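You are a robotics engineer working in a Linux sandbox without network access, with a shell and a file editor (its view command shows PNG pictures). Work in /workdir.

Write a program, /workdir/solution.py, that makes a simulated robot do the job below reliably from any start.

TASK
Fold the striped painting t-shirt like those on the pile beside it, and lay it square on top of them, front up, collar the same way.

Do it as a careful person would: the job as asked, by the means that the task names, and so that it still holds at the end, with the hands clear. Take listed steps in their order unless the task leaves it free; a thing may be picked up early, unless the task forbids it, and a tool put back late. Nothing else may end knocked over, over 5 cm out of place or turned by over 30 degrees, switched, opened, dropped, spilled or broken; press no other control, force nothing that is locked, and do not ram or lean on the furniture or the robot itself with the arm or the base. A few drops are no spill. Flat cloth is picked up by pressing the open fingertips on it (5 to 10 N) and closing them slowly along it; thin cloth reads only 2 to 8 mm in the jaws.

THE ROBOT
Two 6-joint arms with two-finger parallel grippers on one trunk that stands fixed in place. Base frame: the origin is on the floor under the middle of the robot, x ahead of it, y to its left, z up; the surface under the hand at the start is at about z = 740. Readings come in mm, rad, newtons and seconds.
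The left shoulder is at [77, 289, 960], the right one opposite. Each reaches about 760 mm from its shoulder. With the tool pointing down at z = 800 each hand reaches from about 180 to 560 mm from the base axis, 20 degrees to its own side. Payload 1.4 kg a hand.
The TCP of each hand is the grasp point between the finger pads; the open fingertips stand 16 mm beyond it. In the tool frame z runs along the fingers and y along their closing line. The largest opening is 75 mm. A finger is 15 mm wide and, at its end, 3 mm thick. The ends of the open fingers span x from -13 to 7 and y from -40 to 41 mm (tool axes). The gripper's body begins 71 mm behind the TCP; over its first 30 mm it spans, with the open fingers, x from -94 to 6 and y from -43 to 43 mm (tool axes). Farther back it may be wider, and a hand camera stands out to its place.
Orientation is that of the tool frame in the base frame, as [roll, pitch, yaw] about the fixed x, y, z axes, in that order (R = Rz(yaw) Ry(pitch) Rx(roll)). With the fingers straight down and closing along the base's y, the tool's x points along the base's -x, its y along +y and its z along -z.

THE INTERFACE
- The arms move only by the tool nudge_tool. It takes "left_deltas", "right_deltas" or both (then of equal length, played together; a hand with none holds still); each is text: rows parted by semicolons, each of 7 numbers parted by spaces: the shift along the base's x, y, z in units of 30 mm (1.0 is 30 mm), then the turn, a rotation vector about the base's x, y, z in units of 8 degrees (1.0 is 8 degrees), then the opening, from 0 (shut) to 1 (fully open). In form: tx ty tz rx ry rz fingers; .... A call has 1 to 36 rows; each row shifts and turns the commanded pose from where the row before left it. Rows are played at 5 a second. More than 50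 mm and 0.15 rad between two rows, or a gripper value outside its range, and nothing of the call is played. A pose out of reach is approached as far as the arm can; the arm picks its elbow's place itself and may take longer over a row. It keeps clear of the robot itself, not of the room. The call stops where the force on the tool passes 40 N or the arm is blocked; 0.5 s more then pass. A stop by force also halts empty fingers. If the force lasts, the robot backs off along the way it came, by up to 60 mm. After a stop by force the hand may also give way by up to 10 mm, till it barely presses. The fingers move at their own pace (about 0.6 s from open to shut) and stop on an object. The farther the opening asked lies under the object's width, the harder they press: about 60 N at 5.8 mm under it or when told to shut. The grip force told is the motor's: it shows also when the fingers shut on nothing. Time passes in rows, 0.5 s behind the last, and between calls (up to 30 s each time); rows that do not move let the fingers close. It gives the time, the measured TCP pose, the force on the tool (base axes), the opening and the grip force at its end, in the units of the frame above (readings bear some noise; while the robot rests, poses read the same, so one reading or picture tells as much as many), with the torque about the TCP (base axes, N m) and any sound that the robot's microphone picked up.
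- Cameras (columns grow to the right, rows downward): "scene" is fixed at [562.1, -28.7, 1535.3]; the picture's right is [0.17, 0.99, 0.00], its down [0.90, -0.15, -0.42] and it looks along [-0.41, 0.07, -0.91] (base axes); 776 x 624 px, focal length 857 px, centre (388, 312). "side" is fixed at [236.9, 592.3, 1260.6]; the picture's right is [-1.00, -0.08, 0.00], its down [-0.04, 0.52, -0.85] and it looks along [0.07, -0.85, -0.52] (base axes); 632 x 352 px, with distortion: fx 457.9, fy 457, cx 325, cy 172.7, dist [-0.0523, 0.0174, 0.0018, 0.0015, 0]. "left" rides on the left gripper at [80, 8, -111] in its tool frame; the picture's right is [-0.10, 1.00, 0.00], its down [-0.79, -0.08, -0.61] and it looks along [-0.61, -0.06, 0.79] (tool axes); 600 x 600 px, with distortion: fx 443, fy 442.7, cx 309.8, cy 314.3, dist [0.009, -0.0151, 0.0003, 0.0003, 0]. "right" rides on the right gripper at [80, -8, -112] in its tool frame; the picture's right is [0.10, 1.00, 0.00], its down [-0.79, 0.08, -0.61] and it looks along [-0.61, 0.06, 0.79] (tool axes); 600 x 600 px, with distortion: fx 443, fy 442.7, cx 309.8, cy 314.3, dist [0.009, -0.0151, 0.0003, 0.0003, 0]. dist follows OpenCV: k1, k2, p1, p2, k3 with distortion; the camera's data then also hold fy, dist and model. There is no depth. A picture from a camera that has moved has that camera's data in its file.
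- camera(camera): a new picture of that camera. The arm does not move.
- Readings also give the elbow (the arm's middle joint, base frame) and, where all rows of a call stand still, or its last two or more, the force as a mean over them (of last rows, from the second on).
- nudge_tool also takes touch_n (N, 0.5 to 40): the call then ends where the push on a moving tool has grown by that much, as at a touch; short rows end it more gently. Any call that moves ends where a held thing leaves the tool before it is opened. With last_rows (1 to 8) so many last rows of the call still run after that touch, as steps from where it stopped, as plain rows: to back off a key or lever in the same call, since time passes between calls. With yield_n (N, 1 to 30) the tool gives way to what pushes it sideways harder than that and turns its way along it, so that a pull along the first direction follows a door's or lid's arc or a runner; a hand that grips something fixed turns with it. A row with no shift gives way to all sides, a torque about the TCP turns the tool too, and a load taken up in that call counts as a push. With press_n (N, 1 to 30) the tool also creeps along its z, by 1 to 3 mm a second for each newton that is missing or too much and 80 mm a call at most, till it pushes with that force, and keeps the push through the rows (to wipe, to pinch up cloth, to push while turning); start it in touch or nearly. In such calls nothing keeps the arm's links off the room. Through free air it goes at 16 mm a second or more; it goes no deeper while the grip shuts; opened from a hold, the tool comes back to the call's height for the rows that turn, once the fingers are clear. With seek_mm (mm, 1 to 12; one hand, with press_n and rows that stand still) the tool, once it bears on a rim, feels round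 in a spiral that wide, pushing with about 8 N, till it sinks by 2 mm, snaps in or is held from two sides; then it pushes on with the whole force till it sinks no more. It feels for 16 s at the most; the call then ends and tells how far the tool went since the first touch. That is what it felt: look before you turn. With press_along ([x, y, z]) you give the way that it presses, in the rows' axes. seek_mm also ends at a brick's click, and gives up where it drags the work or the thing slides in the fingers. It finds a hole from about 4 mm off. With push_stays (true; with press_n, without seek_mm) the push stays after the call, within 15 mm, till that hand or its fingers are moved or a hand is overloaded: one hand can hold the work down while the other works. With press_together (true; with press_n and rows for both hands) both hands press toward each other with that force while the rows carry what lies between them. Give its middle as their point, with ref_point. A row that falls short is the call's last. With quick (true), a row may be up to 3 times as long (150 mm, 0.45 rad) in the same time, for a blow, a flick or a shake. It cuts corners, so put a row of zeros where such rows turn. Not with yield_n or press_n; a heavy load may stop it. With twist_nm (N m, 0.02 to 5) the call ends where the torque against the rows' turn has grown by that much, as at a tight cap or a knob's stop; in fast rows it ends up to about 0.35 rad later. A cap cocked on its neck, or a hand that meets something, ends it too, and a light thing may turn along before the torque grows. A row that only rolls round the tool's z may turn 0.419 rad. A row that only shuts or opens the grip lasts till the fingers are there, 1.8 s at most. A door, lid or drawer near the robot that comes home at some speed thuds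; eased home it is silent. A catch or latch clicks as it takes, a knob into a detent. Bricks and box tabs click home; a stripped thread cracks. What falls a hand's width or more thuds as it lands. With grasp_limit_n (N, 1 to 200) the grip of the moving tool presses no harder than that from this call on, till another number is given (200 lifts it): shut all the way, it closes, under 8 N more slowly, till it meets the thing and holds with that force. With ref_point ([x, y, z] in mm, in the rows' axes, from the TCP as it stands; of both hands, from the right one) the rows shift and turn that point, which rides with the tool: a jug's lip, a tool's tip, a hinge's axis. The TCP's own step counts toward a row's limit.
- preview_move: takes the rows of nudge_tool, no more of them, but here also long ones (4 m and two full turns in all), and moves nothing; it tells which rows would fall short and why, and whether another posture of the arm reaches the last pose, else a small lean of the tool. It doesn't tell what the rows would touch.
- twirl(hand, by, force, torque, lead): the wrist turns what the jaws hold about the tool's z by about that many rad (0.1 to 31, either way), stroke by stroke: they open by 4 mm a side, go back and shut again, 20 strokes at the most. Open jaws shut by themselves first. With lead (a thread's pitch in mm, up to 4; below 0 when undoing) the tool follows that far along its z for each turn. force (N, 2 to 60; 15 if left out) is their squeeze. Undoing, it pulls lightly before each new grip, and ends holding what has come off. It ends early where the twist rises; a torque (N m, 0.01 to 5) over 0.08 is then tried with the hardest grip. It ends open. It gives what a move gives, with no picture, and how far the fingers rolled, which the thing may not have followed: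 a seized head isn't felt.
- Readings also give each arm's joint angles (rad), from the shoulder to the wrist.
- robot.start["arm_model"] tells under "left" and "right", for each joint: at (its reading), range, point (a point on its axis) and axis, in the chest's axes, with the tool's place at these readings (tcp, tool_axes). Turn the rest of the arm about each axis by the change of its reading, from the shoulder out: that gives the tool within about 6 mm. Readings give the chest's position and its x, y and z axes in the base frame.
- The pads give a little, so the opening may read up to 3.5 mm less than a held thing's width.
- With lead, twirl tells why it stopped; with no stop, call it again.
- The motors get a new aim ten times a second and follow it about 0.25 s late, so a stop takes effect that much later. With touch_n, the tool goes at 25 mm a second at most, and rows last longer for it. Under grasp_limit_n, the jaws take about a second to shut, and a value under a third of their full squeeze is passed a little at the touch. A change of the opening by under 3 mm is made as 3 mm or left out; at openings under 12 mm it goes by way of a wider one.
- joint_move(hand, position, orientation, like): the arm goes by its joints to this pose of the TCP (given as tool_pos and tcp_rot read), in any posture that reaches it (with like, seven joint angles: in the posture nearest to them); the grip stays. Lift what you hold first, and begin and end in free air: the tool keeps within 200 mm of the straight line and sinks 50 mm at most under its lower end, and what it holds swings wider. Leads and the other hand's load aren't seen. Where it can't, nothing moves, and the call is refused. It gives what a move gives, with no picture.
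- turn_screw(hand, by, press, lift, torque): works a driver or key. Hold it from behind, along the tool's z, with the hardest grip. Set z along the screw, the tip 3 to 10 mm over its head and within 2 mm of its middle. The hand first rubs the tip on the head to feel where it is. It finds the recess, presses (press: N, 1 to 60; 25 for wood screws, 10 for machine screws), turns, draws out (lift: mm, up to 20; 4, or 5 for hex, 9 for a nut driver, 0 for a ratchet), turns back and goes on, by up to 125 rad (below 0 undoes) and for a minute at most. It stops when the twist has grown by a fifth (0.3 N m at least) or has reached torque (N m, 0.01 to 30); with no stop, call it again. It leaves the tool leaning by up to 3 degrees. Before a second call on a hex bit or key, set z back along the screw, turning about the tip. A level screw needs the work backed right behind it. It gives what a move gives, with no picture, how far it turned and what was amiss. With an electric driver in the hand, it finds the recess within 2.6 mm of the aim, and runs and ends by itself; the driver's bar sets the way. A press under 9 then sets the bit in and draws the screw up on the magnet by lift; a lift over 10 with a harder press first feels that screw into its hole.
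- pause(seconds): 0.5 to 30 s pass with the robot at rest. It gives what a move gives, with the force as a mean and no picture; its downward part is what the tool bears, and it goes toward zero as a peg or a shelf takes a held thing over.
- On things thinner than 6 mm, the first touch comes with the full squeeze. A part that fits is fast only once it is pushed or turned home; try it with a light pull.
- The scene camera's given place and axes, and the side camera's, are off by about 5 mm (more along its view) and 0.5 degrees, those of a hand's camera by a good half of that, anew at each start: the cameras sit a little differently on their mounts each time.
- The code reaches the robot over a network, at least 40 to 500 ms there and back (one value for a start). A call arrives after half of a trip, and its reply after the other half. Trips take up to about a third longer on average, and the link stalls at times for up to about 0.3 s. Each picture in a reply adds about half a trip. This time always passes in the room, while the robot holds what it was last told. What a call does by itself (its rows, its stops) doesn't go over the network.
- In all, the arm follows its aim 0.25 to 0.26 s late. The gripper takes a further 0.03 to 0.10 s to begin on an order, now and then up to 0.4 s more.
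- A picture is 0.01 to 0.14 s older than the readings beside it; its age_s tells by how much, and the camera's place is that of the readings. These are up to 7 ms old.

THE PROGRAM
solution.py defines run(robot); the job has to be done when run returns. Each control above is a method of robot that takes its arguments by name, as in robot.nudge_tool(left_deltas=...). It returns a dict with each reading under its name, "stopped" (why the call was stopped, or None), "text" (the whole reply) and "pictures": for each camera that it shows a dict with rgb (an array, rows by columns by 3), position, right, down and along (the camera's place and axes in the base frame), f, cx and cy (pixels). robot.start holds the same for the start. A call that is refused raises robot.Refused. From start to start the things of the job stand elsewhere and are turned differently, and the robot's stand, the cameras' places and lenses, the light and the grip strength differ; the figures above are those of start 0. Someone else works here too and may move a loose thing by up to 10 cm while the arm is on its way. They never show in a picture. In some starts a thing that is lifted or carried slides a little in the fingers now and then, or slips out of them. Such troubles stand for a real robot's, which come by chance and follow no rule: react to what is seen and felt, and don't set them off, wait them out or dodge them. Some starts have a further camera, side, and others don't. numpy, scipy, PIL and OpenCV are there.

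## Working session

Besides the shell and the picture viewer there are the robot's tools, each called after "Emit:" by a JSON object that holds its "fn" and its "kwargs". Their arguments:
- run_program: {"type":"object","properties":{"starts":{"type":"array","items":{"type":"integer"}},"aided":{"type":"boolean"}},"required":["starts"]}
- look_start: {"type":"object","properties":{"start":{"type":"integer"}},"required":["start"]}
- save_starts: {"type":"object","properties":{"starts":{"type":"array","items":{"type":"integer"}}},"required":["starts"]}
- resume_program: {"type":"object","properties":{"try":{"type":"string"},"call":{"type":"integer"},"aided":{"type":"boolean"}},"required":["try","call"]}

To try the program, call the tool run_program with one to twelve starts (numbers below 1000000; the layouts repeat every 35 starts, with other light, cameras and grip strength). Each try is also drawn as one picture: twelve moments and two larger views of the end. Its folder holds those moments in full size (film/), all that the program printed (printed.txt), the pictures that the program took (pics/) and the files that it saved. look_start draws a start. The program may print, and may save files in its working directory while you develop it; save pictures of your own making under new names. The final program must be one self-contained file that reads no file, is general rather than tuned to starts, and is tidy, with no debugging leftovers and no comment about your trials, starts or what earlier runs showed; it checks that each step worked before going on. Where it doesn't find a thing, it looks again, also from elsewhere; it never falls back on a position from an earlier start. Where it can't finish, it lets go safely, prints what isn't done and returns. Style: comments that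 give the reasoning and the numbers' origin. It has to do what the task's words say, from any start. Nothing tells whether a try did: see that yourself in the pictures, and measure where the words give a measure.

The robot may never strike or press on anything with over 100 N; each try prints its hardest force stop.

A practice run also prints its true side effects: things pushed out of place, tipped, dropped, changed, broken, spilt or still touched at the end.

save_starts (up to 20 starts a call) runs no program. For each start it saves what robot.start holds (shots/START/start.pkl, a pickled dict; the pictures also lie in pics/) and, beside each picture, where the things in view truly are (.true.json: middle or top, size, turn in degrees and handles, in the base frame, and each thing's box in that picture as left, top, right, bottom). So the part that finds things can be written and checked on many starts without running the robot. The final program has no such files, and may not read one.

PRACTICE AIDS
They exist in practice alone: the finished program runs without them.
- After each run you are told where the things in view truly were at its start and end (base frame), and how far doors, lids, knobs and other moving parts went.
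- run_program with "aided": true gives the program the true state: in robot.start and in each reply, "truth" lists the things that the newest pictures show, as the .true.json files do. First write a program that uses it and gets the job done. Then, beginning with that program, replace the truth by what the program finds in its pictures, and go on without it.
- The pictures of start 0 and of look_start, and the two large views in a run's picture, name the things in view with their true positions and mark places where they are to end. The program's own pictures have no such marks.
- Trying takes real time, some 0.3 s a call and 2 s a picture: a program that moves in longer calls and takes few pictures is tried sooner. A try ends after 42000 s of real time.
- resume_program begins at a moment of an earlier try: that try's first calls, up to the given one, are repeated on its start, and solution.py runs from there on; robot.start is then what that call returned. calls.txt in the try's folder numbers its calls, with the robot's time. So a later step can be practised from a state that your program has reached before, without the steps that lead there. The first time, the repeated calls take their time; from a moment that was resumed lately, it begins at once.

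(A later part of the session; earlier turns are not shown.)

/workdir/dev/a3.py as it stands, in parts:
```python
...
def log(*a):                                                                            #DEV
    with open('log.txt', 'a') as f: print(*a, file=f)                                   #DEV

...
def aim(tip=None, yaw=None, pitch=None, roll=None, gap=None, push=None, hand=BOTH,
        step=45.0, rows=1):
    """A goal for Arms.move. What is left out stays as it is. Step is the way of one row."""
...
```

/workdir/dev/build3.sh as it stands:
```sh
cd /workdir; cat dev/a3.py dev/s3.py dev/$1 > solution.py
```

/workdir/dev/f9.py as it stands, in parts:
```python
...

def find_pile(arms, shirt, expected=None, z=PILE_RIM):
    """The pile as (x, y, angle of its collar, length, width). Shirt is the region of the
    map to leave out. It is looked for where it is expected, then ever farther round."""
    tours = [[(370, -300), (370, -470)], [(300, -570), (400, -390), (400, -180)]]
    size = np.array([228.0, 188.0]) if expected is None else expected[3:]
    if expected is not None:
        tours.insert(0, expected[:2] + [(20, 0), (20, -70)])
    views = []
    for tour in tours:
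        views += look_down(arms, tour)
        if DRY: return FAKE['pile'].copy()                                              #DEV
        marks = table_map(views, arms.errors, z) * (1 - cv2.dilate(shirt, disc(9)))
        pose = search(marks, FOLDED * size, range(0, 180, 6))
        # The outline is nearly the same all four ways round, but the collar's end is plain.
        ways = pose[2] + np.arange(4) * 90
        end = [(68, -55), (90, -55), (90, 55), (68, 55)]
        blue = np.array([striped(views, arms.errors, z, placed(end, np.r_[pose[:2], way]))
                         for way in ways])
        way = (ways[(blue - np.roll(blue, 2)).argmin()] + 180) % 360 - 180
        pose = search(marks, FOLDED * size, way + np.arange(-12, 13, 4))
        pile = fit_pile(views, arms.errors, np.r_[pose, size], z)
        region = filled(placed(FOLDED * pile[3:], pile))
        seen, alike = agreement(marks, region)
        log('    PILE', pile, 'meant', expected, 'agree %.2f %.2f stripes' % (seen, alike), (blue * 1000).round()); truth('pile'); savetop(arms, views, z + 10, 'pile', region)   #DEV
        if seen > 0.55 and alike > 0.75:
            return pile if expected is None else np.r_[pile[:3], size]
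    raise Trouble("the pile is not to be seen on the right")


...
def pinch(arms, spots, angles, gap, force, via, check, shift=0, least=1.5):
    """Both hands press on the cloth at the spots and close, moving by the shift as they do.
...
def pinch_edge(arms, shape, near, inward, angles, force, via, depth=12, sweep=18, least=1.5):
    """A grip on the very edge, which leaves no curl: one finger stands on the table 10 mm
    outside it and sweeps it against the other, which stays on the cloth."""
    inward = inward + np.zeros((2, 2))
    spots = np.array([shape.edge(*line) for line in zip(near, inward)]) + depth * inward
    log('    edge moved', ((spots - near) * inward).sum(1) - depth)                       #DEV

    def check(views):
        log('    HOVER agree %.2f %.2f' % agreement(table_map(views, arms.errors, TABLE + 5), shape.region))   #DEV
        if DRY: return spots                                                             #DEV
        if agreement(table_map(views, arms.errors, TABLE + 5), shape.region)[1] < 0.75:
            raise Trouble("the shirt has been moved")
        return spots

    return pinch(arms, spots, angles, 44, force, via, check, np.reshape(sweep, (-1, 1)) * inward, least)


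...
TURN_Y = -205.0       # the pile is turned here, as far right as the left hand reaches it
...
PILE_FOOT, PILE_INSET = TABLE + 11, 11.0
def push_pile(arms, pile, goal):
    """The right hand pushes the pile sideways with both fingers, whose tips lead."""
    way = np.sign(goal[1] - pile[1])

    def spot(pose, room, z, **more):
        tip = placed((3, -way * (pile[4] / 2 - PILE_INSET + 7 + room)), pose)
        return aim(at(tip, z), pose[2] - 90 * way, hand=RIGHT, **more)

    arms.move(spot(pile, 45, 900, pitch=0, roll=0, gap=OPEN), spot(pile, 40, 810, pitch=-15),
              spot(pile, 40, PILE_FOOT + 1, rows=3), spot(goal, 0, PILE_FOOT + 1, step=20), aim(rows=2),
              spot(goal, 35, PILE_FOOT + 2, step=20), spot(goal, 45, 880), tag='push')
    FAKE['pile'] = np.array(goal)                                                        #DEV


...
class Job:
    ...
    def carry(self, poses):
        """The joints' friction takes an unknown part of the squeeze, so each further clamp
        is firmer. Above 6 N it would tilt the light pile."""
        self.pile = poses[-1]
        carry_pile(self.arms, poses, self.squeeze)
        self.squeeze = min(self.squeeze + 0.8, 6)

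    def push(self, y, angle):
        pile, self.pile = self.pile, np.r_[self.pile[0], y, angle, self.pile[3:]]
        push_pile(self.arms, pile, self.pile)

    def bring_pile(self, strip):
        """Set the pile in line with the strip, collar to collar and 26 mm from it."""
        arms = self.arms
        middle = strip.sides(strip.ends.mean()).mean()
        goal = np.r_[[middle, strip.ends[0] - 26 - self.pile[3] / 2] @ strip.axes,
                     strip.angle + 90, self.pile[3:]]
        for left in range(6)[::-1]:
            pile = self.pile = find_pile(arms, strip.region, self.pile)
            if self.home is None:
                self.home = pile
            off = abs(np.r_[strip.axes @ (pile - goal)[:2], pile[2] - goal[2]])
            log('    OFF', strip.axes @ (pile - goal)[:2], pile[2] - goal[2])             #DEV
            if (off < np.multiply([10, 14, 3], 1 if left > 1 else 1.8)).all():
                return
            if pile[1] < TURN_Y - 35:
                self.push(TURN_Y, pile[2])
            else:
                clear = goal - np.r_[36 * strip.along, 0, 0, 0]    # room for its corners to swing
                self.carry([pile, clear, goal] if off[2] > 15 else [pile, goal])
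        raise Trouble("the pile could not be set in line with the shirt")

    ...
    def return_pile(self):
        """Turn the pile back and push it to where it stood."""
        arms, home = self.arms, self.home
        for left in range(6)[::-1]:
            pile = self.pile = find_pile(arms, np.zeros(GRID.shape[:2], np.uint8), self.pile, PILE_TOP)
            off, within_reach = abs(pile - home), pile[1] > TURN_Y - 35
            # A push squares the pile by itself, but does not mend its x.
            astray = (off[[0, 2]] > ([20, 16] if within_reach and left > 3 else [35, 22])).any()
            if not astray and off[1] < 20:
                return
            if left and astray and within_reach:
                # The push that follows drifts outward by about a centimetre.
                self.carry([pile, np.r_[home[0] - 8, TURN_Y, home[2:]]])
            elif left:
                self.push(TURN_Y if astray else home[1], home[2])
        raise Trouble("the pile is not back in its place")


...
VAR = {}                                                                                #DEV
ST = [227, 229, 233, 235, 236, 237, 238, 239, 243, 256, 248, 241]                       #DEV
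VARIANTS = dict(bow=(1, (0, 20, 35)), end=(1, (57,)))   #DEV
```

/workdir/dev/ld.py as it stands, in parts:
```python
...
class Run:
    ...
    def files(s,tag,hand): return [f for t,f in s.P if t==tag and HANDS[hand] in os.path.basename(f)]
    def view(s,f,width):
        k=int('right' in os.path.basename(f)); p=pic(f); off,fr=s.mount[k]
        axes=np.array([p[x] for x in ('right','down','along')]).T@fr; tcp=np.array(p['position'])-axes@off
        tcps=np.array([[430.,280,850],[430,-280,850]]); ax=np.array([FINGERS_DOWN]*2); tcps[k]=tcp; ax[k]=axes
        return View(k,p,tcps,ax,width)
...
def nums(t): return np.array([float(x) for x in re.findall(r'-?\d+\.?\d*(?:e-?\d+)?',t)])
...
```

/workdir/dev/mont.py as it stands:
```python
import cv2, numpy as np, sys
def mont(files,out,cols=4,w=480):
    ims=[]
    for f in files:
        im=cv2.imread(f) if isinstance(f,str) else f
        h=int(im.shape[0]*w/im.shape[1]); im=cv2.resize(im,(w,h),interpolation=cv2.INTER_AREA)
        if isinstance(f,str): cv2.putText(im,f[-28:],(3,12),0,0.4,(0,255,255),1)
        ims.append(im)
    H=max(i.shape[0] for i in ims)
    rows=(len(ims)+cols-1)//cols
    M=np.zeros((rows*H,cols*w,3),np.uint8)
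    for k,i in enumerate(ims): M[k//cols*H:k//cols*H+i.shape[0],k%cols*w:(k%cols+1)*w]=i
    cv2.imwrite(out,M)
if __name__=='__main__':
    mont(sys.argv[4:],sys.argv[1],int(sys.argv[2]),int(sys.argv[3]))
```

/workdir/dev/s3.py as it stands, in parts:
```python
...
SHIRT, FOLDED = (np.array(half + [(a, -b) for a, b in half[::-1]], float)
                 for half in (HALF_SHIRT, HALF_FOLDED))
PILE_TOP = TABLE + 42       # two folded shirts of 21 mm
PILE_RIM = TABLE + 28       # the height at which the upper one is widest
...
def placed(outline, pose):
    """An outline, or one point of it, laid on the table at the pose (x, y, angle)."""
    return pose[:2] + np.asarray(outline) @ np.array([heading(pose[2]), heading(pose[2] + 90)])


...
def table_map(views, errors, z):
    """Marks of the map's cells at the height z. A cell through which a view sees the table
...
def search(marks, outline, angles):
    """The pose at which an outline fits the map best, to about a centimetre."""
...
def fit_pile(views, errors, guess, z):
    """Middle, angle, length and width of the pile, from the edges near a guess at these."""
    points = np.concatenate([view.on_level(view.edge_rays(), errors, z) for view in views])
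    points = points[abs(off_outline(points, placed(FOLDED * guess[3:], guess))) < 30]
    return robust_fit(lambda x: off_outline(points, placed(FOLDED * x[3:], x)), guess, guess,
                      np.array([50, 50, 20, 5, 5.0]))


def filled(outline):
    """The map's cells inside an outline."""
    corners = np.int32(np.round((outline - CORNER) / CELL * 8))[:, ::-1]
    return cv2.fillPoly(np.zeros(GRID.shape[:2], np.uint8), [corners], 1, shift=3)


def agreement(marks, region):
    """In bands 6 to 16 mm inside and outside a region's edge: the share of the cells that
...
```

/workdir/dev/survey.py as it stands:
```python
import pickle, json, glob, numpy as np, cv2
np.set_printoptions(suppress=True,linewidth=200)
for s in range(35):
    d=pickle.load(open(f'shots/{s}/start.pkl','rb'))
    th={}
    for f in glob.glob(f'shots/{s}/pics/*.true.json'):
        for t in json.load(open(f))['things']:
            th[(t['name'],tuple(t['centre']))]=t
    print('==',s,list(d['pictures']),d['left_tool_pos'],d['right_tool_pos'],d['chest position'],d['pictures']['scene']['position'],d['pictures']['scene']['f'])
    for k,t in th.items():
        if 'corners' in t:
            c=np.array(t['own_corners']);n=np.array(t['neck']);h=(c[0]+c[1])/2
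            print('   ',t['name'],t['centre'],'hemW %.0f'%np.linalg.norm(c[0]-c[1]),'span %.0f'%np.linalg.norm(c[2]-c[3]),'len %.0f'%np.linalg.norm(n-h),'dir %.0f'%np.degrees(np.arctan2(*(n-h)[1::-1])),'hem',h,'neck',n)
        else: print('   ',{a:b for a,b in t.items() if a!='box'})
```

```bash
cd /workdir && cat dev/ld.py; ls runs/019_start233 runs/019_start233/pics | head -120 | tr '\n' ' '; grep -n "push\]" -B1 -A2 runs/019_start239/log.txt | cut -c1-220 | tail -30
```

```text
"""offline loading of a run's hand-camera pictures as Views"""
import sys,json,pickle,glob,os,re,numpy as np,cv2
sys.path.insert(0,'/workdir/dev')
from picat import pics as plist
S={}
exec(open('/workdir/dev/a3.py').read()+open('/workdir/dev/s3.py').read(),S)
globals().update({k:v for k,v in S.items() if not k.startswith('__') and k!='log'})
def pic(f):
    p=json.load(open(f[:-4]+'.json')); p['rgb']=cv2.imread(f)[...,::-1]; return p
class Run:
    def __init__(s,d):
        s.d=d; s.P=plist(d); s.log=open(d+'/log.txt').read()
        tops=sorted(glob.glob(d+'/top*.pkl')); s.tops=[pickle.load(open(t,'rb')) for t in tops]
        s.errors=s.tops[-1][0]; s.mount={}
        for k,h in enumerate(HANDS):
            p=pic([f for t,f in s.P if h in f][0]); _,tcp,axes=[v for v in s.tops[0][1] if v[0]==k][0]
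            s.mount[k]=((np.array(p['position'])-tcp)@axes, np.array([p[x] for x in ('right','down','along')])@axes)
    def files(s,tag,hand): return [f for t,f in s.P if t==tag and HANDS[hand] in os.path.basename(f)]
    def view(s,f,width):
        k=int('right' in os.path.basename(f)); p=pic(f); off,fr=s.mount[k]
        axes=np.array([p[x] for x in ('right','down','along')]).T@fr; tcp=np.array(p['position'])-axes@off
        tcps=np.array([[430.,280,850],[430,-280,850]]); ax=np.array([FINGERS_DOWN]*2); tcps[k]=tcp; ax[k]=axes
        return View(k,p,tcps,ax,width)
    def tips(s,v):
        o=s.errors[v.hand]; ax=spin(o[:6]@v.joint_axes)@v.axes
        return v.tcp+o[:6]@v.levers+at(o[6:9],0)+16*ax[:,2], ax
def nums(t): return np.array([float(x) for x in re.findall(r'-?\d+\.?\d*(?:e-?\d+)?',t)])
def px(xy): return tuple(int(round(k)) for k in ((np.asarray(xy)[:2]-CORNER)/CELL*6)[::-1])
runs/019_start233: calls.txt film film.png log.txt pics printed.txt solution.py top01.pkl top01_cal.png top02.pkl top02_pile.png top03.pkl top03_shape.png top04.pkl top04_shape.png top05.pkl top05_pile.png top06.pkl top06_pile.png top07.pkl top07_pile.png top08.pkl top08_pile.png top09.pkl top09_hem.png top10.pkl top10_done.png top11.pkl top11_pile.png top12.pkl top12_pile.png top13.pkl top13_pile.png top14.pkl top14_pile.png top15.pkl top15_pile.png top16.pkl top16_done.png  runs/019_start233/pics: 000_left.json 000_left.png 000_right.json 000_right.png 000_scene.json 000_scene.png 000_side.json 000_side.png 002_left.json 002_left.png 003_right.json 003_right.png 006_left.json 006_left.png 007_right.json 007_right.png 009_left.json 009_left.png 010_right.json 010_right.png 014_right.json 014_right.png 016_right.json 016_right.png 020_left.json 020_left.png 021_right.json 021_right.png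 026_left.json 026_left.png 027_right.json 027_right.png 032_scene.json 032_scene.png 033_left.json 033_left.png 034_right.json 034_right.png 038_left.json 038_left.png 039_right.json 039_right.png 041_left.json 041_left.png 042_right.json 042_right.png 043_scene.json 043_scene.png 044_side.json 044_side.png 046_left.json 046_left.png 047_right.json 047_right.png 050_left.json 050_left.png 051_right.json 051_right.png 053_scene.json 053_scene.png 054_left.json 054_left.png 055_right.json 055_right.png 058_left.json 058_left.png 059_right.json 059_right.png 062_left.json 062_left.png 063_right.json 063_right.png 064_scene.json 064_scene.png 065_side.json 065_side.png 069_right.json 069_right.png 133-.. push slack/stand/table/gap [  7. 134.  66. 427.] spare 0 of 49 end [ 360.  240. 1000.  -45.    0.    0.  335. -338.  880.  -88.  -15.   -0.]
134:[push] rows 36 t=132.4 real 20  
135:[push] rows 13 t=135.9 real 11  
136-     off [ -0.2   1.5  -1.7  -4.9   0.9 -12.5] F [1.8, 0.0, 0.0] [-1.3, 1.4, -3.0] w [75. 75.]
137-.. aside slack/stand/table/gap [  9. 162. 194. 431.] spare 0 of 1 end [ 360.  240. 1000.  -45.    0.    0.  335. -338.  880.  -88.  -15.   -0.]
--
277-.. push slack/stand/table/gap [  9. 133.  66. 111.] spare 0 of 33 end [ 360.  240. 1000.  -45.    0.    0.  339. -292.  880.   92.  -15.    0.]
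278:[push] rows 33 t=274.1 real 77  
279-     off [ -0.9  -1.2  -1.1  -4.9  -0.6 -11.6] F [-1.8, -0.2, -0.7] [-1.1, 0.1, -3.4] w [ 0.  74.9]
280-.. aside slack/stand/table/gap [  9. 162. 194. 316.] spare 0 of 1 end [ 360.  240. 1000.  -45.    0.    0.  339. -292.  880.   92.  -15.    0.]
--
293-.. push slack/stand/table/gap [  7. 170.  66. 425.] spare 0 of 50 end [ 360.  240. 1000.  -45.    0.    0.  371. -338.  880.  -88.  -15.    0.]
294:[push] rows 36 t=288.2 real 36  
295:[push] rows 15 t=292.1 real 63  
296-     off [ -0.6  -1.3  -0.9  -6.3  -1.4 -13.5] F [-1.8, 0.5, -2.2] [-0.4, 1.5, -3.1] w [ 0.  74.9]
297-.. aside slack/stand/table/gap [  9. 194. 194. 430.] spare 0 of 1 end [ 360.  240. 1000.  -45.    0.    0.  371. -338.  880.  -88.  -15.    0.]
--
342-.. push slack/stand/table/gap [  9. 133.  66. 109.] spare 0 of 33 end [ 360.  240. 1000.  -45.    0.    0.  335. -292.  880.   92.  -15.    0.]
343:[push] rows 33 t=344.0 real 99 STOPPED stopped in row 27 (right hand): the force on the tool passed its limit at 40 N (the readings are from after the stop); the commanded pose is now the measured one ['stopped in ro
344-     CUT 26 tips [ 357.7  239.5  999.1  340.6 -309.2  742.2] w [ 0.  74.9]
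345-TROUBLE return_pile a move was stopped: stopped in row 27 (right hand): the force on the tool passed its limit at 40 N (the readings are from after the stop); the commanded pose is now the measured one
```

```bash
cd /workdir && cat > /tmp/t9.py <<'EOF'
import sys; sys.path.insert(0,'/workdir/dev')
from ld import *
for d in sys.argv[1:]:
    r=Run(d); L=r.log.split('\n')
    # pile looks after S4
    fs=r.files('see pile',1)
    tops=sorted(glob.glob(d+'/top*.pkl')); names=[glob.glob(t[:-4]+'_*.png')[0].split('_')[-1][:-4] for t in tops]
    piles=[i for i,l in enumerate(L) if l.startswith('    PILE')]
    k=0; ip=0; after=False; out=[]
    for t,n in zip(r.tops,names):
        if n not in('pile','done'): continue
        nv=len(t[1]); f=fs[k:k+nv]; k+=nv
        if n=='done': after=True; continue
        i=piles[ip]; ip+=1
        if not after: continue
        views=[r.view(x,75) for x in f]
        size=nums(re.search(r'meant \[(.*?)\]',L[i])[1])[3:]; old=nums(re.search(r'PILE \[(.*?)\]',L[i])[1])
        up=[nums(l[20:]) for l in L[i+1:i+4] if 't up' in l]
        if not up: continue
        res=[]
        for grow in ((0,0),(8,20)):
            marks=table_map(views,r.errors,PILE_TOP); sz=size+grow
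            pose=search(marks,FOLDED*sz,old[2]+np.arange(-12,13,4))
            p=fit_pile(views,r.errors,np.r_[pose,sz],PILE_TOP)
            ag=agreement(marks,filled(placed(FOLDED*p[3:],p)))
            res.append('%s %s ag %.2f %.2f'%((p[:2]-up[0][:2]).round(),p[3:].round(),*ag))
        print(d[-3:],' | '.join(res))
EOF
python3 /tmp/t9.py runs/019_start2{33,37,35,38,29,56} 2>&1 | tail -30
```

```text
Traceback (most recent call last):
  File "/tmp/t9.py", line 22, in <module>
    marks=table_map(views,r.errors,PILE_TOP); sz=size+grow
  File "<string>", line 462, in table_map
  File "<string>", line 458, in merged
ValueError: zero-size array to reduction operation minimum which has no identity
```

```bash
cd /workdir && cat dev/picat.py; python3 dev/picat.py runs/019_start233 | tr '\n' ' ' | cut -c1-1500
```

```text
"""picat.py RUNDIR : list of pictures by the tag of the move before them;  picat.py tag1:cam,tag2:cam RUN..."""
import sys,re,glob,os
def pics(d):
    calls=[l.split() for l in open(d+'/calls.txt')]; moves=[(float(m.group(2)),m.group(1)) for m in re.finditer(r'^\[(.*?)\] rows \d+ t=([\d.]+)',open(d+'/log.txt').read(),re.M)]
    files=sorted(f for f in glob.glob(d+'/pics/*.png') if not os.path.basename(f).startswith('000')); out=[]; k=-1; tag=''; seen={}; j=0
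    for c in calls:
        if c[3]=='nudge_tool':
            k+=1; t=moves[k][1] if k<len(moves) else '?'
            if t!=tag: seen[t]=seen.get(t,0)+1
            tag=t
        if c[3]=='camera' and j<len(files): out.append((tag+str(seen.get(tag,0)),files[j])); j+=1
    assert j==len(files),(j,len(files))
    return out
if __name__=='__main__':
    if len(sys.argv)==2: print(' '.join('%s:%s'%(t,os.path.basename(f)[:-4]) for t,f in pics(sys.argv[1])))
    else:
        for d in sys.argv[2:]:
            P=pics(d)
            for w in sys.argv[1].split(','):
                tag,cam=w.split(':'); m=[f for t,f in P if t==tag.replace('_',' ') and cam in os.path.basename(f)]
                print(m[-1] if m else '/workdir/dev/blank.png')
look1:002_left look1:003_right cal1:006_left cal1:007_right cal1:009_left cal1:010_right see pile1:014_right see pile1:016_right hover1:020_left hover1:021_right pinch1:026_left pinch1:027_right R11:032_scene R11:033_left R11:034_right look2:038_left look2:039_right look2:041_left look2:042_right look2:043_scene look2:044_side hover2:046_left hover2:047_right pinch2:050_left pinch2:051_right S31:053_scene S31:054_left S31:055_right look3:058_left look3:059_right look3:062_left look3:063_right look3:064_scene look3:065_side see pile2:069_right see pile2:071_right see pile3:078_right see pile3:080_right clamp1:084_scene clamp1:085_side lag1:091_scene lag1:092_side see pile4:099_right see pile4:101_right clamp2:106_scene clamp2:107_side lag2:112_scene lag2:113_side see pile5:120_right see pile5:122_right hover3:125_left hover3:126_right pinch3:130_left pinch3:131_right pull1:134_right drag1:138_scene drag1:139_side drag1:140_right S41:143_scene S41:144_left S41:145_right see pile6:151_right see pile6:154_right see pile6:156_right see pile6:157_scene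 see pile6:158_side see pile7:161_right see pile7:163_right clamp3:168_scene clamp3:169_side lag3:173_scene lag3:174_side see pile8:179_right see pile8:181_right see pile9:185_right see pile9:188_right see pile10:194_right see pile10:196_right see pile11:202_right see pile11:204_right see pile12:207_right see pile12:209_right see pile12:211_right see pile12:212_scene see pile12:213_side sideview1:215_right 
```

```bash
cd /workdir && sed -i "s/fs=r.files('see pile',1)/fs=[f for t,f in r.P if t.startswith('see pile') and 'right' in f]/" /tmp/t9.py && python3 /tmp/t9.py runs/019_start2{33,37,35,38,29,56} 2>&1 | tail -30
```

```text
233 [12.  8.] [240. 209.] ag 0.83 0.99 | [11.  9.] [240. 211.] ag 0.82 0.99
233 [11. -2.] [237. 217.] ag 0.90 0.98 | [11. -1.] [238. 219.] ag 0.89 0.98
233 [  5. -15.] [234. 185.] ag 0.84 0.88 | [ 5. -0.] [234. 214.] ag 0.77 1.00
233 [  6. -15.] [233. 186.] ag 0.84 0.88 | [6. 1.] [234. 218.] ag 0.77 0.99
233 [  6. -16.] [234. 186.] ag 0.83 0.87 | [5. 0.] [235. 218.] ag 0.76 0.99
237 [ 6. -4.] [226. 218.] ag 0.87 0.99 | [ 6. -4.] [226. 219.] ag 0.87 0.99
237 [  3. -17.] [232. 185.] ag 0.91 0.91 | [ 1. -1.] [233. 219.] ag 0.89 0.96
237 [ -5. -12.] [233. 185.] ag 0.82 0.88 | [-3.  2.] [237. 211.] ag 0.75 1.00
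235 [8. 6.] [236. 207.] ag 0.84 0.99 | [8. 6.] [237. 208.] ag 0.84 0.99
235 [8. 2.] [234. 206.] ag 0.90 0.99 | [8. 3.] [234. 209.] ag 0.89 0.99
235 [8. 1.] [234. 205.] ag 0.75 1.00 | [9. 4.] [237. 212.] ag 0.73 0.99
238 [ 2. 11.] [238. 203.] ag 0.84 0.98 | [ 1. 12.] [239. 203.] ag 0.84 0.98
238 [8. 8.] [236. 209.] ag 0.88 0.99 | [9. 9.] [237. 210.] ag 0.88 0.99
238 [9. 8.] [238. 206.] ag 0.76 1.00 | [9. 9.] [239. 207.] ag 0.76 1.00
229 [11.  3.] [235. 206.] ag 0.85 0.99 | [11.  4.] [236. 207.] ag 0.86 0.99
229 [ 8. -0.] [236. 207.] ag 0.88 0.99 | [ 9. -0.] [236. 209.] ag 0.88 0.98
229 [ 7. -4.] [238. 206.] ag 0.75 1.00 | [ 7. -4.] [238. 208.] ag 0.75 1.00
256 [ 3. -1.] [229. 210.] ag 0.87 0.99 | [ 3. -1.] [229. 211.] ag 0.86 1.00
256 [-3.  3.] [232. 210.] ag 0.89 0.99 | [-3.  3.] [232. 211.] ag 0.89 0.99
256 [-6.  2.] [233. 207.] ag 0.76 1.00 | [-5.  3.] [233. 209.] ag 0.76 1.00
```

```bash
cd /workdir && python3 dev/an6.py runs/019_start*; grep -h "SHAPE" runs/019_start*/log.txt | awk 'NR%2==0' | sed 's/.*widths//' ; cat dev/an6.py; cat dev/endpic.py
```

```text
227 bow 0  | 337 / 342 swing 20 beside -1.00 | hem mid 328 35 drag 78 28 done 76 30 | mid -31 17 neck 67 -11 cuff2 6 51 slab 1 3 | R -20 4 -18 17
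229 bow 20  | 341 / 331 swing -4 beside -1.00 | hem mid 320 16 drag 85 5 done 85 4 | mid 0 4 neck 112 11 cuff2 28 1 slab 2 7 | R 5 -6 7 7
233 bow 35  | 318 / 325 swing -9 beside -1.00 | hem mid 309 12 drag 111 2 done 111 1 | mid 12 -1 neck 109 -2 cuff2 48 18 slab 0 5 | R 6 -12 11 10
235 bow 0  | 338 / 337 swing -11 beside -1.00 | hem mid 322 -1 drag 104 2 done 104 2 | mid 4 4 neck 106 -9 cuff2 21 36 slab -1 5 | R 6 -7 11 7
236 bow 20  | 329 / 330 swing -3 beside -1.00 | hem mid 307 14 drag 84 9 done 84 10 | mid -0 -0 neck 104 -22 cuff2 39 11 slab 1 2 | R 6 -16 0 4
237 bow 35  | 340 / 333 swing -4 beside -1.00 | hem mid 318 4 drag 85 -0 done 84 2 | mid -5 5 neck 101 -4 cuff2 26 32 slab 1 8 | R 2 -10 -9 17
238 bow 0  | 321 / 324 swing -13 beside -1.00 | hem mid 313 5 drag 102 8 done 103 8 | mid 6 7 neck 113 7 cuff2 52 53 slab -1 3 | R 5 1 17 8
239 bow 20  | 337 / 333 swing 10 beside -1.00 | hem mid 318 21 drag 92 -6 done 91 -6 | mid 2 -1 neck 112 -7 cuff2 30 3 slab 4 5 | R 7 -12 8 3
241 bow 35  | 343 / 329 swing 3 beside -1.00 | hem mid 327 7 drag 82 -4 done 82 -5 | mid -3 0 neck 103 -3 cuff2 48 23 slab 2 4 | R 4 -8 -1 -6
243 bow 35  | 333 / 330 swing -11 beside -1.00 | hem mid 312 13 drag 84 8 done 84 10 | mid 7 -4 neck 117 -16 cuff2 62 -5 slab 3 -1 | R 5 -15 6 3
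248 bow 20  | 335 / 329 swing -17 beside -1.00 | hem mid 323 1 drag 94 6 done 94 7 | mid 6 1 neck 117 -4 cuff2 56 54 slab -1 2 | R 5 -4 10 -3
256 bow 0  | 341 / 340 swing 6 beside -1.00 | hem mid 324 23 drag 89 3 done 89 4 | mid -6 -3 neck 101 -1 cuff2 40 47 slab 1 1 | R 3 -15 -4 6
 [164.9 169.2 166.8 177.5 182.5]
 [175.9 175.1 178.3 176.4 173.1]
 [181.6 177.  173.4 179.6 174.6]
 [177.6 170.3 175.1 178.  172.7]
 [174.7 172.7 177.4 178.1 169.2]
 [182.8 178.7 173.8 170.6 156.2]
 [181.5 178.4 173.9 184.7 182. ]
 [179.4 179.  182.7 184.8 179.4]
 [174.8 173.1 171.2 176.2 175.3]
 [189.  181.7 183.6 182.4 174.2]
 [184.4 184.  177.7 188.3 191.4]
 [172.8 175.6 176.5 185.8 179.9]
import sys; sys.path.insert(0,'/workdir/dev')
from ld import *
np.set_printoptions(precision=0,suppress=True,linewidth=220)
f=lambda a:' '.join('%.0f'%x for x in np.ravel(a))
for d in sys.argv[1:]:
    t=open(d+'/log.txt').read(); m=re.search(r'^(\.\.|!!) pull.*end (.*)$',t,re.M)
    if not m: print(d,'no pull'); continue
    pre,seg=t[:m.start()],t[m.start():]
    pile=nums(re.findall(r'PILE \[(.*?)\]',pre)[-1]); loc=lambda p:local(np.asarray(p)[...,:2],pile)
    def T(tag):
        q=re.search(r'TRUTH %s hirt (.*)'%tag,seg)
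        return nums(q[1]) if q else np.full(20,np.nan)
    hem=lambda v:loc(v[3:9].reshape(2,3)).mean(0)
    q=re.search(r'TRUTH done t up (.*)',seg); up=loc(nums(q[1])[:2]) if q else [np.nan]*2
    D=T('done'); H=re.search(r'HEM (.*)',seg)[1].replace('expected','/').replace('end ','')
    print(d[-3:],f(nums(re.search(r'VARIANT (.*)',t)[1])*1) if 0 else re.sub(r"['{}:,]|end.*",'',re.search(r'VARIANT (.*)',t)[1]),'|',H,'| hem mid',f(hem(T('hem'))),'drag',f(hem(T('drag'))),'done',f(hem(D)),'| mid',f(loc(D[:2])),'neck',f(loc(D[15:17])),'cuff2',f(loc(D[12:14])),'slab',f(up),'| R',f(nums(re.search(r'RESULT (.*)',seg)[1])))
"""endpic.py RUNDIR... : last top view, with the TRUE outline of the upper slab (red) if logged"""
import sys,cv2,numpy as np,re,glob
ims=[]
for d in sys.argv[1:]:
    f=sorted(glob.glob(d+'/top*_done.png'))[-1]; log=open(d+'/log.txt').read()
    up=[float(x) for x in re.findall(r'-?\d+\.?\d*',re.findall(r'TRUTH \w+ t up (.*)',log)[-1])]
    im=cv2.imread(f); H,W=im.shape[:2]
    r=int(H-1-(up[0]-130)); c=int(W-1-(up[1]+720))
    t=np.pad(im,((200,200),(200,200),(0,0)))[r+50:r+350,c+60:c+340].copy()
    t=cv2.resize(t,None,fx=1.1,fy=1.1); cv2.putText(t,d[-12:],(4,14),0,0.45,(0,255,255),1); ims.append(t)
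while len(ims)%4: ims.append(0*ims[0])
cv2.imwrite('/tmp/a.png',np.vstack([np.hstack(ims[i:i+4]) for i in range(0,len(ims),4)]))
```

```bash
cd /workdir && python3 dev/endpic.py runs/019_start*
```

```text
(no output)
```

View /tmp/a.png

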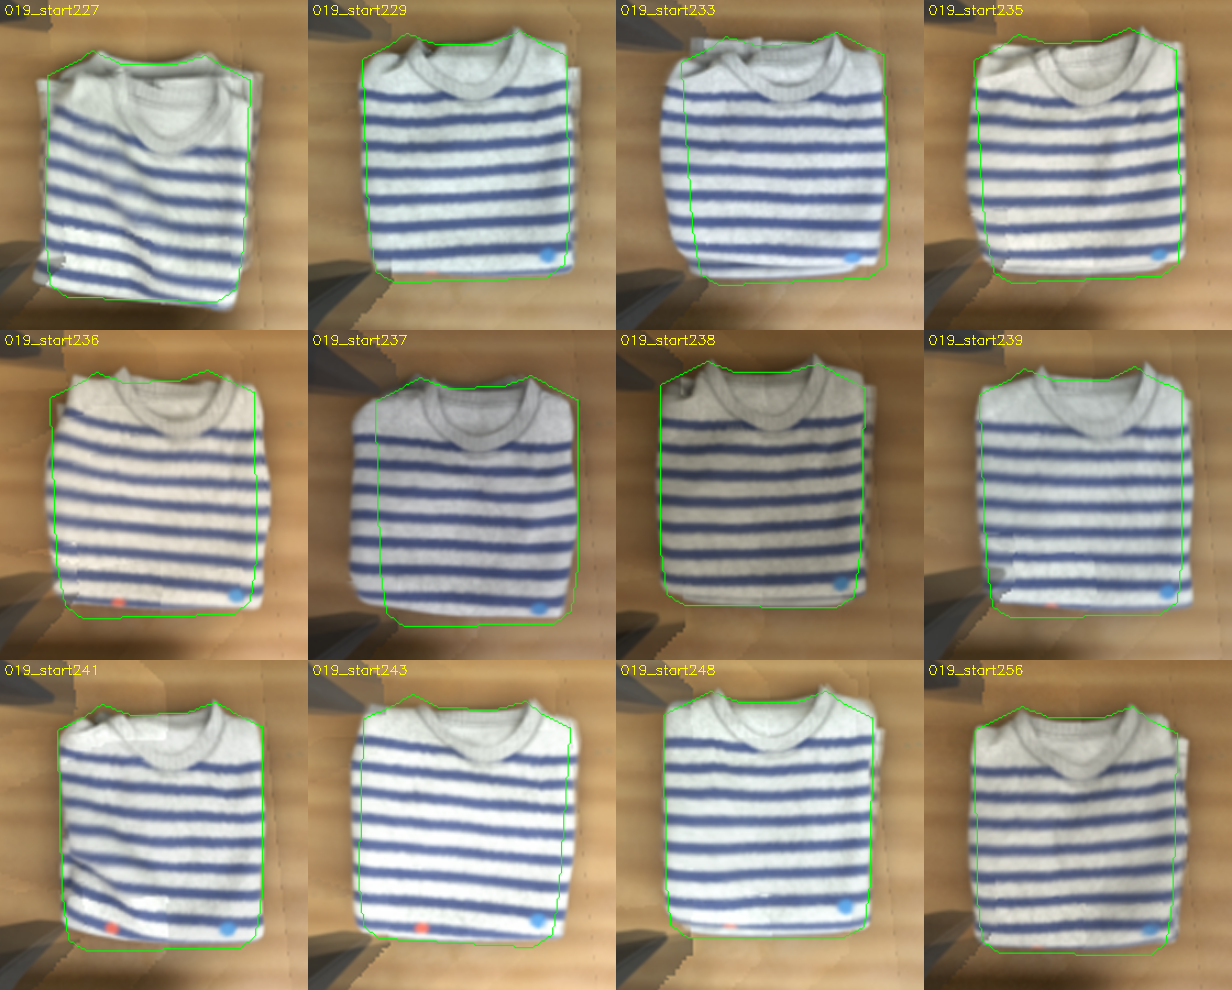

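```bash
cd /workdir && python3 dev/mont.py /tmp/a.png 3 420 $(python3 dev/picat.py sideview1:right runs/019_start2{29,33,35,36,39,48}); grep -h "TRUTH done hirt" runs/019_start*/log.txt | sed 's/.*\] \[/[/' | tr '\n' ' '; cat shots/0/pics/000_scene.true.json | head -c 2500
```

```text
[827.] [826.] [820.] [819.] [831.] [829.] [824.] [824.] [825.] [825.] [824.] [823.] [822.] [821.] [819.] [818.] [829.] [829.] [821.] [820.] [823.] [823.] [828.] [827.] {"time_s": 0.0, "things": [{"name": "striped t-shirt", "centre": [445.0, 49.0, 742.0], "corners": [[195.0, 185.0, 742.0], [236.0, -145.0, 742.0], [590.0, -187.0, 743.0], [528.0, 313.0, 743.0]], "top_z": 748.0, "own_corners": [[195.0, 185.0, 742.0], [236.0, -145.0, 742.0], [590.0, -187.0, 743.0], [528.0, 313.0, 743.0]], "lies_open": 1.0, "neck": [646.0, 74.0, 742.0], "box": [213, 302, 760, 624]}, {"name": "folded striped t-shirt", "centre": [330.0, -425.0, 771.0], "size": [189.0, 229.0, 21.0], "yaw": -89.0, "tilt": 0, "foot_top_z": [761.0, 782.0], "box": [0, 516, 5, 592]}, {"name": "folded striped t-shirt", "centre": [340.0, -421.0, 750.0], "size": [189.0, 229.0, 21.0], "yaw": -91.0, "tilt": 0, "foot_top_z": [738.0, 762.0], "box": [0, 394, 18, 613]}]}
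```

View /tmp/a.png

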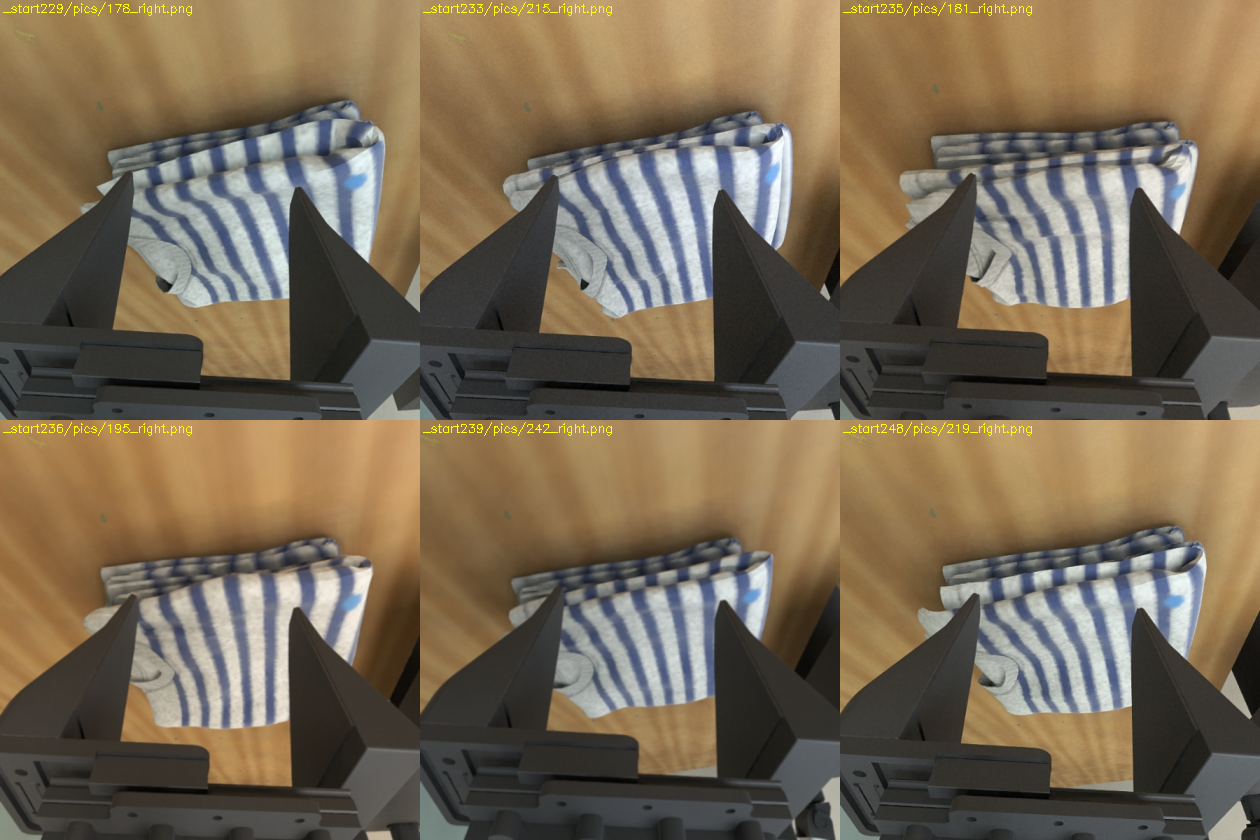

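```bash
cd /workdir && python3 - <<'EOF'
p='dev/f9.py'
s=open(p).read()
def rep(a,b):
    global s
    assert s.count(a)==1,(s.count(a),a)
    s=s.replace(a,b)
rep('''    return pinch(arms, spots, angles, 44, force, via, check, np.reshape(sweep, (-1, 1)) * inward, least)''',
'''    pinch(arms, spots, angles, 44, force, via, check, np.reshape(sweep, (-1, 1)) * inward, least)
    return spots + 18 * inward''')
rep('''def find_pile(arms, shirt, expected=None, z=PILE_RIM):''','''def find_pile(arms, shirt, expected=None, covered=False):''')
rep('''    size = np.array([228.0, 188.0]) if expected is None else expected[3:]
''','''    size = np.array([228.0, 188.0]) if expected is None else expected[3:]
    # With the new shirt on top the outline is widest higher up, and looks a little larger.
    z, size = (PILE_TOP, size + [8, 20]) if covered else (PILE_RIM, size)
''')
rep('''            return pile if expected is None else np.r_[pile[:3], size]''','''            return pile if expected is None else np.r_[pile[:3], expected[3:]]''')
rep('''self.pile, PILE_TOP)
            off, within''','''self.pile, True)
            off, within''')
rep('''              spot(pile, 40, PILE_FOOT + 1, rows=3), spot(goal, 0, PILE_FOOT + 1, step=20), aim(rows=2),
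              spot(goal, 35, PILE_FOOT + 2, step=20), spot(goal, 45, 880), tag='push')''',
'''              spot(pile, 40, PILE_FOOT + 2, rows=3), spot(goal, 0, PILE_FOOT + 3, step=20), aim(rows=2),
              spot(goal, 35, PILE_FOOT + 10, step=20), spot(goal, 45, 880), tag='push')''')
rep('''    def push(self, y, angle):
        pile, self.pile = self.pile, np.r_[self.pile[0], y, angle, self.pile[3:]]
''','''    def push(self, x, y, angle):
        """Friction lets the fingers push at a slant of about 1 in 7."""
        pile = self.pile
        slant = abs(y - pile[1]) / 7
        self.pile = np.r_[np.clip(x, pile[0] - slant, pile[0] + slant), y, angle, pile[3:]]
''')
rep('''self.push(TURN_Y, pile[2])''','''self.push(pile[0], TURN_Y, pile[2])''')
rep('''            # A push squares the pile by itself, but does not mend its x.
            astray = (off[[0, 2]] > ([20, 16] if within_reach and left > 3 else [35, 22])).any()''',
'''            # A push squares the pile by itself, but mends its x only a little.
            astray = (off[[0, 2]] > ([28, 16] if within_reach and left > 3 else [38, 22])).any()''')
rep('''                # The push that follows drifts outward by about a centimetre.
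                self.carry([pile, np.r_[home[0] - 8, TURN_Y, home[2:]]])
            elif left:
                self.push(TURN_Y if astray else home[1], home[2])''','''                self.carry([pile, np.r_[home[0] - 8, TURN_Y, home[2:]]])
            elif left:
                self.push(home[0] - 8, TURN_Y if astray else home[1], home[2])''')
rep('''            if left and astray and within_reach:
''','''            # Both ways of moving it drift outward by about 8 mm.
            if left and astray and within_reach:
''')
rep('''ST = [227, 229, 233, 235, 236, 237, 238, 239, 243, 256, 248, 241]''','''ST = [262, 276, 280, 281, 282, 283, 286, 290, 292, 294, 299, 301]''')
rep('''VARIANTS = dict(bow=(1, (0, 20, 35)), end=(1, (57,)))''','''VARIANTS = dict(end=(1, (63,)))''')
open(p,'w').write(s)
EOF
bash dev/build3.sh f9.py && python3 - <<'EOF'
import glob,re,collections
c=collections.Counter()
for d in glob.glob('/workdir/runs/01[6-9]_start*'):
    c[int(d.split('start')[1])%35]+=1
print(sorted(c.items()), [k for k in range(35) if k not in c])
EOF
python3 dev/survey.py 2>/dev/null | head -40
```

```text
[(0, 1), (1, 1), (2, 1), (3, 2), (4, 1), (5, 1), (6, 2), (7, 1), (8, 1), (9, 2), (10, 2), (11, 2), (12, 2), (13, 1), (14, 2), (15, 2), (16, 1), (17, 1), (18, 1), (19, 2), (20, 1), (21, 1), (23, 2), (24, 1), (25, 1), (26, 2), (27, 1), (28, 2), (29, 1), (30, 1), (31, 2), (32, 2), (33, 1), (34, 1)] [22]
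== 0 ['scene', 'right', 'left', 'side'] [313.8, 110.1, 952.6] [262.3, -79.1, 1006.2] [0.1, -0.0, 960.1] [ 562.1  -28.7 1535.3] 857.2
    striped t-shirt [445.0, 49.0, 742.0] hemW 333 span 504 len 434 dir 7 hem [215.5  20.  742. ] neck [646.  74. 742.]
    {'name': 'folded striped t-shirt', 'centre': [330.0, -425.0, 771.0], 'size': [189.0, 229.0, 21.0], 'yaw': -89.0, 'tilt': 0, 'foot_top_z': [761.0, 782.0]}
    {'name': 'folded striped t-shirt', 'centre': [340.0, -421.0, 750.0], 'size': [189.0, 229.0, 21.0], 'yaw': -91.0, 'tilt': 0, 'foot_top_z': [738.0, 762.0]}
== 1 ['scene', 'right', 'left', 'side'] [350.4, 180.6, 952.4] [261.3, -76.8, 998.6] [0.0, 0.1, 959.9] [ 207.2   83.5 1584.4] 857.2
    striped t-shirt [411.0, -8.0, 742.0] hemW 333 span 505 len 434 dir 1 hem [180.  -11.5 742. ] neck [614.  -4. 742.]
    {'name': 'folded striped t-shirt', 'centre': [330.0, -425.0, 771.0], 'size': [189.0, 229.0, 21.0], 'yaw': -89.0, 'tilt': 0, 'foot_top_z': [761.0, 782.0]}
    {'name': 'folded striped t-shirt', 'centre': [340.0, -421.0, 750.0], 'size': [189.0, 229.0, 21.0], 'yaw': -91.0, 'tilt': 0, 'foot_top_z': [738.0, 762.0]}
== 2 ['scene', 'right', 'left', 'side'] [315.6, 106.8, 974.1] [305.9, -132.1, 987.1] [0.1, -0.1, 959.9] [  -2.8   27.2 1892.9] 857.2
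    striped t-shirt [430.0, 9.0, 742.0] hemW 333 span 505 len 435 dir -10 hem [202.  51. 742.] neck [630. -27. 742.]
    {'name': 'folded striped t-shirt', 'centre': [330.0, -475.0, 771.0], 'size': [189.0, 229.0, 21.0], 'yaw': -89.0, 'tilt': 0, 'foot_top_z': [761.0, 782.0]}
    {'name': 'folded striped t-shirt', 'centre': [340.0, -471.0, 750.0], 'size': [189.0, 229.0, 21.0], 'yaw': -91.0, 'tilt': 0, 'foot_top_z': [738.0, 762.0]}
== 3 ['scene', 'right', 'left', 'side'] [307.5, 132.4, 981.1] [252.0, -105.4, 1018.9] [-0.0, 0.0, 960.0] [ 281.6  -10.  1595.9] 857.2
    striped t-shirt [484.0, -62.0, 742.0] hemW 333 span 505 len 434 dir 5 hem [253.5 -83.  742. ] neck [686. -44. 742.]
== 4 ['scene', 'right', 'left', 'side'] [327.5, 222.0, 952.0] [325.1, -77.8, 952.2] [-0.0, 0.1, 959.9] [ 125.5  249.3 1549.8] 857.2
    striped t-shirt [473.0, 106.0, 742.0] hemW 334 span 505 len 434 dir 7 hem [243.5  76.5 742. ] neck [674. 132. 742.]
    {'name': 'folded striped t-shirt', 'centre': [330.0, -375.0, 771.0], 'size': [189.0, 229.0, 21.0], 'yaw': -89.0, 'tilt': 0, 'foot_top_z': [761.0, 782.0]}
    {'name': 'folded striped t-shirt', 'centre': [340.0, -371.0, 750.0], 'size': [189.0, 229.0, 21.0], 'yaw': -91.0, 'tilt': 0, 'foot_top_z': [738.0, 762.0]}
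== 5 ['scene', 'right', 'left', 'side'] [362.0, 157.9, 951.5] [304.5, -137.1, 984.9] [0.0, 0.1, 960.1] [ 219.  -124.7 1575. ] 857.2
    striped t-shirt [455.0, 38.0, 742.0] hemW 332 span 505 len 435 dir 23 hem [242.  -54.5 742. ] neck [641. 118. 742.]
    {'name': 'folded striped t-shirt', 'centre': [330.0, -425.0, 771.0], 'size': [189.0, 229.0, 21.0], 'yaw': -89.0, 'tilt': 0, 'foot_top_z': [761.0, 782.0]}
    {'name': 'folded striped t-shirt', 'centre': [340.0, -421.0, 750.0], 'size': [189.0, 229.0, 21.0], 'yaw': -91.0, 'tilt': 0, 'foot_top_z': [738.0, 762.0]}
== 6 ['scene', 'right', 'left', 'side'] [303.5, 251.0, 978.9] [268.8, -41.4, 952.1] [0.1, -0.1, 960.0] [ 201.3  276.7 1560.4] 857.2
    striped t-shirt [442.0, 68.0, 742.0] hemW 333 span 505 len 435 dir 1 hem [210.5  65.5 742. ] neck [645.  71. 742.]
    {'name': 'folded striped t-shirt', 'centre': [330.0, -325.0, 771.0], 'size': [189.0, 229.0, 21.0], 'yaw': -89.0, 'tilt': 0, 'foot_top_z': [761.0, 782.0]}
    {'name': 'folded striped t-shirt', 'centre': [340.0, -321.0, 750.0], 'size': [189.0, 229.0, 21.0], 'yaw': -91.0, 'tilt': 0, 'foot_top_z': [738.0, 762.0]}
== 7 ['scene', 'right', 'left', 'side'] [298.1, 150.1, 981.8] [320.5, -94.5, 952.9] [-0.1, 0.1, 959.8] [ 209.7 -146.2 1573.5] 857.2
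    striped t-shirt [446.0, 98.0, 742.0] hemW 333 span 504 len 435 dir 12 hem [219.  52. 742.] neck [645. 139. 742.]
    {'name': 'folded striped t-shirt', 'centre': [330.0, -375.0, 771.0], 'size': [189.0, 229.0, 21.0], 'yaw': -89.0, 'tilt': 0, 'foot_top_z': [761.0, 782.0]}
    {'name': 'folded striped t-shirt', 'centre': [340.0, -371.0, 750.0], 'size': [189.0, 229.0, 21.0], 'yaw': -91.0, 'tilt': 0, 'foot_top_z': [738.0, 762.0]}
== 8 ['scene', 'right', 'left', 'side'] [301.2, 144.5, 996.1] [353.4, -175.6, 952.2] [0.1, -0.1, 960.3] [ 239.    10.8 1604. ] 857.2
    striped t-shirt [457.0, 64.0, 742.0] hemW 333 span 504 len 434 dir 2 hem [226.   56.5 742. ] neck [660.  71. 742.]
    {'name': 'folded striped t-shirt', 'centre': [330.0, -425.0, 771.0], 'size': [189.0, 229.0, 21.0], 'yaw': -89.0, 'tilt': 0, 'foot_top_z': [761.0, 782.0]}
    {'name': 'folded striped t-shirt', 'centre': [340.0, -421.0, 750.0], 'size': [189.0, 229.0, 21.0], 'yaw': -91.0, 'tilt': 0, 'foot_top_z': [738.0, 762.0]}
== 9 ['scene', 'right', 'left', 'side'] [312.3, 242.2, 998.6] [325.1, -75.3, 952.0] [0.1, -0.1, 959.9] [ 377.3  -13.6 1575.6] 857.2
    striped t-shirt [528.0, 93.0, 742.0] hemW 333 span 505 len 435 dir -2 hem [296.5 100.5 742. ] neck [731.  87. 742.]
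    {'name': 'folded striped t-shirt', 'centre': [430.0, -325.0, 771.0], 'size': [189.0, 229.0, 21.0], 'yaw': -89.0, 'tilt': 0, 'foot_top_z': [761.0, 782.0]}
    {'name': 'folded striped t-shirt', 'centre': [440.0, -320.0, 750.0], 'size': [189.0, 229.0, 21.0], 'yaw': -91.0, 'tilt': 0, 'foot_top_z': [738.0, 762.0]}
== 10 ['scene', 'right', 'left', 'side'] [264.2, 66.8, 973.7] [350.6, -181.5, 952.0] [-0.1, 0.1, 960.1] [ 107.  -160.5 1546.3] 857.2
    striped t-shirt [509.0, -4.0, 742.0] hemW 333 span 505 len 435 dir -4 hem [278.  11. 742.] neck [712. -18. 742.]
```

```bash
cd /workdir && sed -i 's/^ST = \[.*\]/ST = [262, 276, 280, 281, 282, 284, 287, 288, 293, 302, 304, 305]/' dev/f9.py && bash dev/build3.sh f9.py && python3 dev/dry3.py 2,22,9
```

```text
2 time 215 cpu 7.6
22 time 214 cpu 7.7
9 time 235 cpu 8.4
numpy/_core/fromnumeric.py:3860: RuntimeWarning: Mean of empty slice.
  return _methods._mean(a, axis=axis, dtype=dtype,
numpy/_core/_methods.py:144: RuntimeWarning: invalid value encountered in divide
  ret = ret.dtype.type(ret / rcount)
```

```bash
cd /workdir && ls runs | tail -3 && diff <(cat dev/a3.py dev/s3.py dev/f9.py) solution.py && echo same && python3 -W error::RuntimeWarning dev/dry3.py 9 2>&1 | tail -22
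```

```text
019_start243
019_start248
019_start256
same
  File "<string>", line 978, in fold_first_side
  File "<string>", line 950, in place_shirt
  File "<string>", line 669, in find_shirt
  File "<string>", line 651, in look
  File "<string>", line 641, in snap
  File "<string>", line 396, in __init__
    return _ureduce(a, func=_median, keepdims=keepdims, axis=axis, out=out,
                    overwrite_input=overwrite_input)
    r = func(a, **kwargs)
    rout = mean(part[indexer], axis=axis, out=out)
    return _methods._mean(a, axis=axis, dtype=dtype,
           ~~~~~~~~~~~~~~^^^^^^^^^^^^^^^^^^^^^^^^^^^
                          out=out, **kwargs)
                          ^^^^^^^^^^^^^^^^^^
    warnings.warn("Mean of empty slice.", RuntimeWarning, stacklevel=2)
    ~~~~~~~~~~~~~^^^^^^^^^^^^^^^^^^^^^^^^^^^^^^^^^^^^^^^^^^^^^^^^^^^^^^
RuntimeWarning: Mean of empty slice.
```

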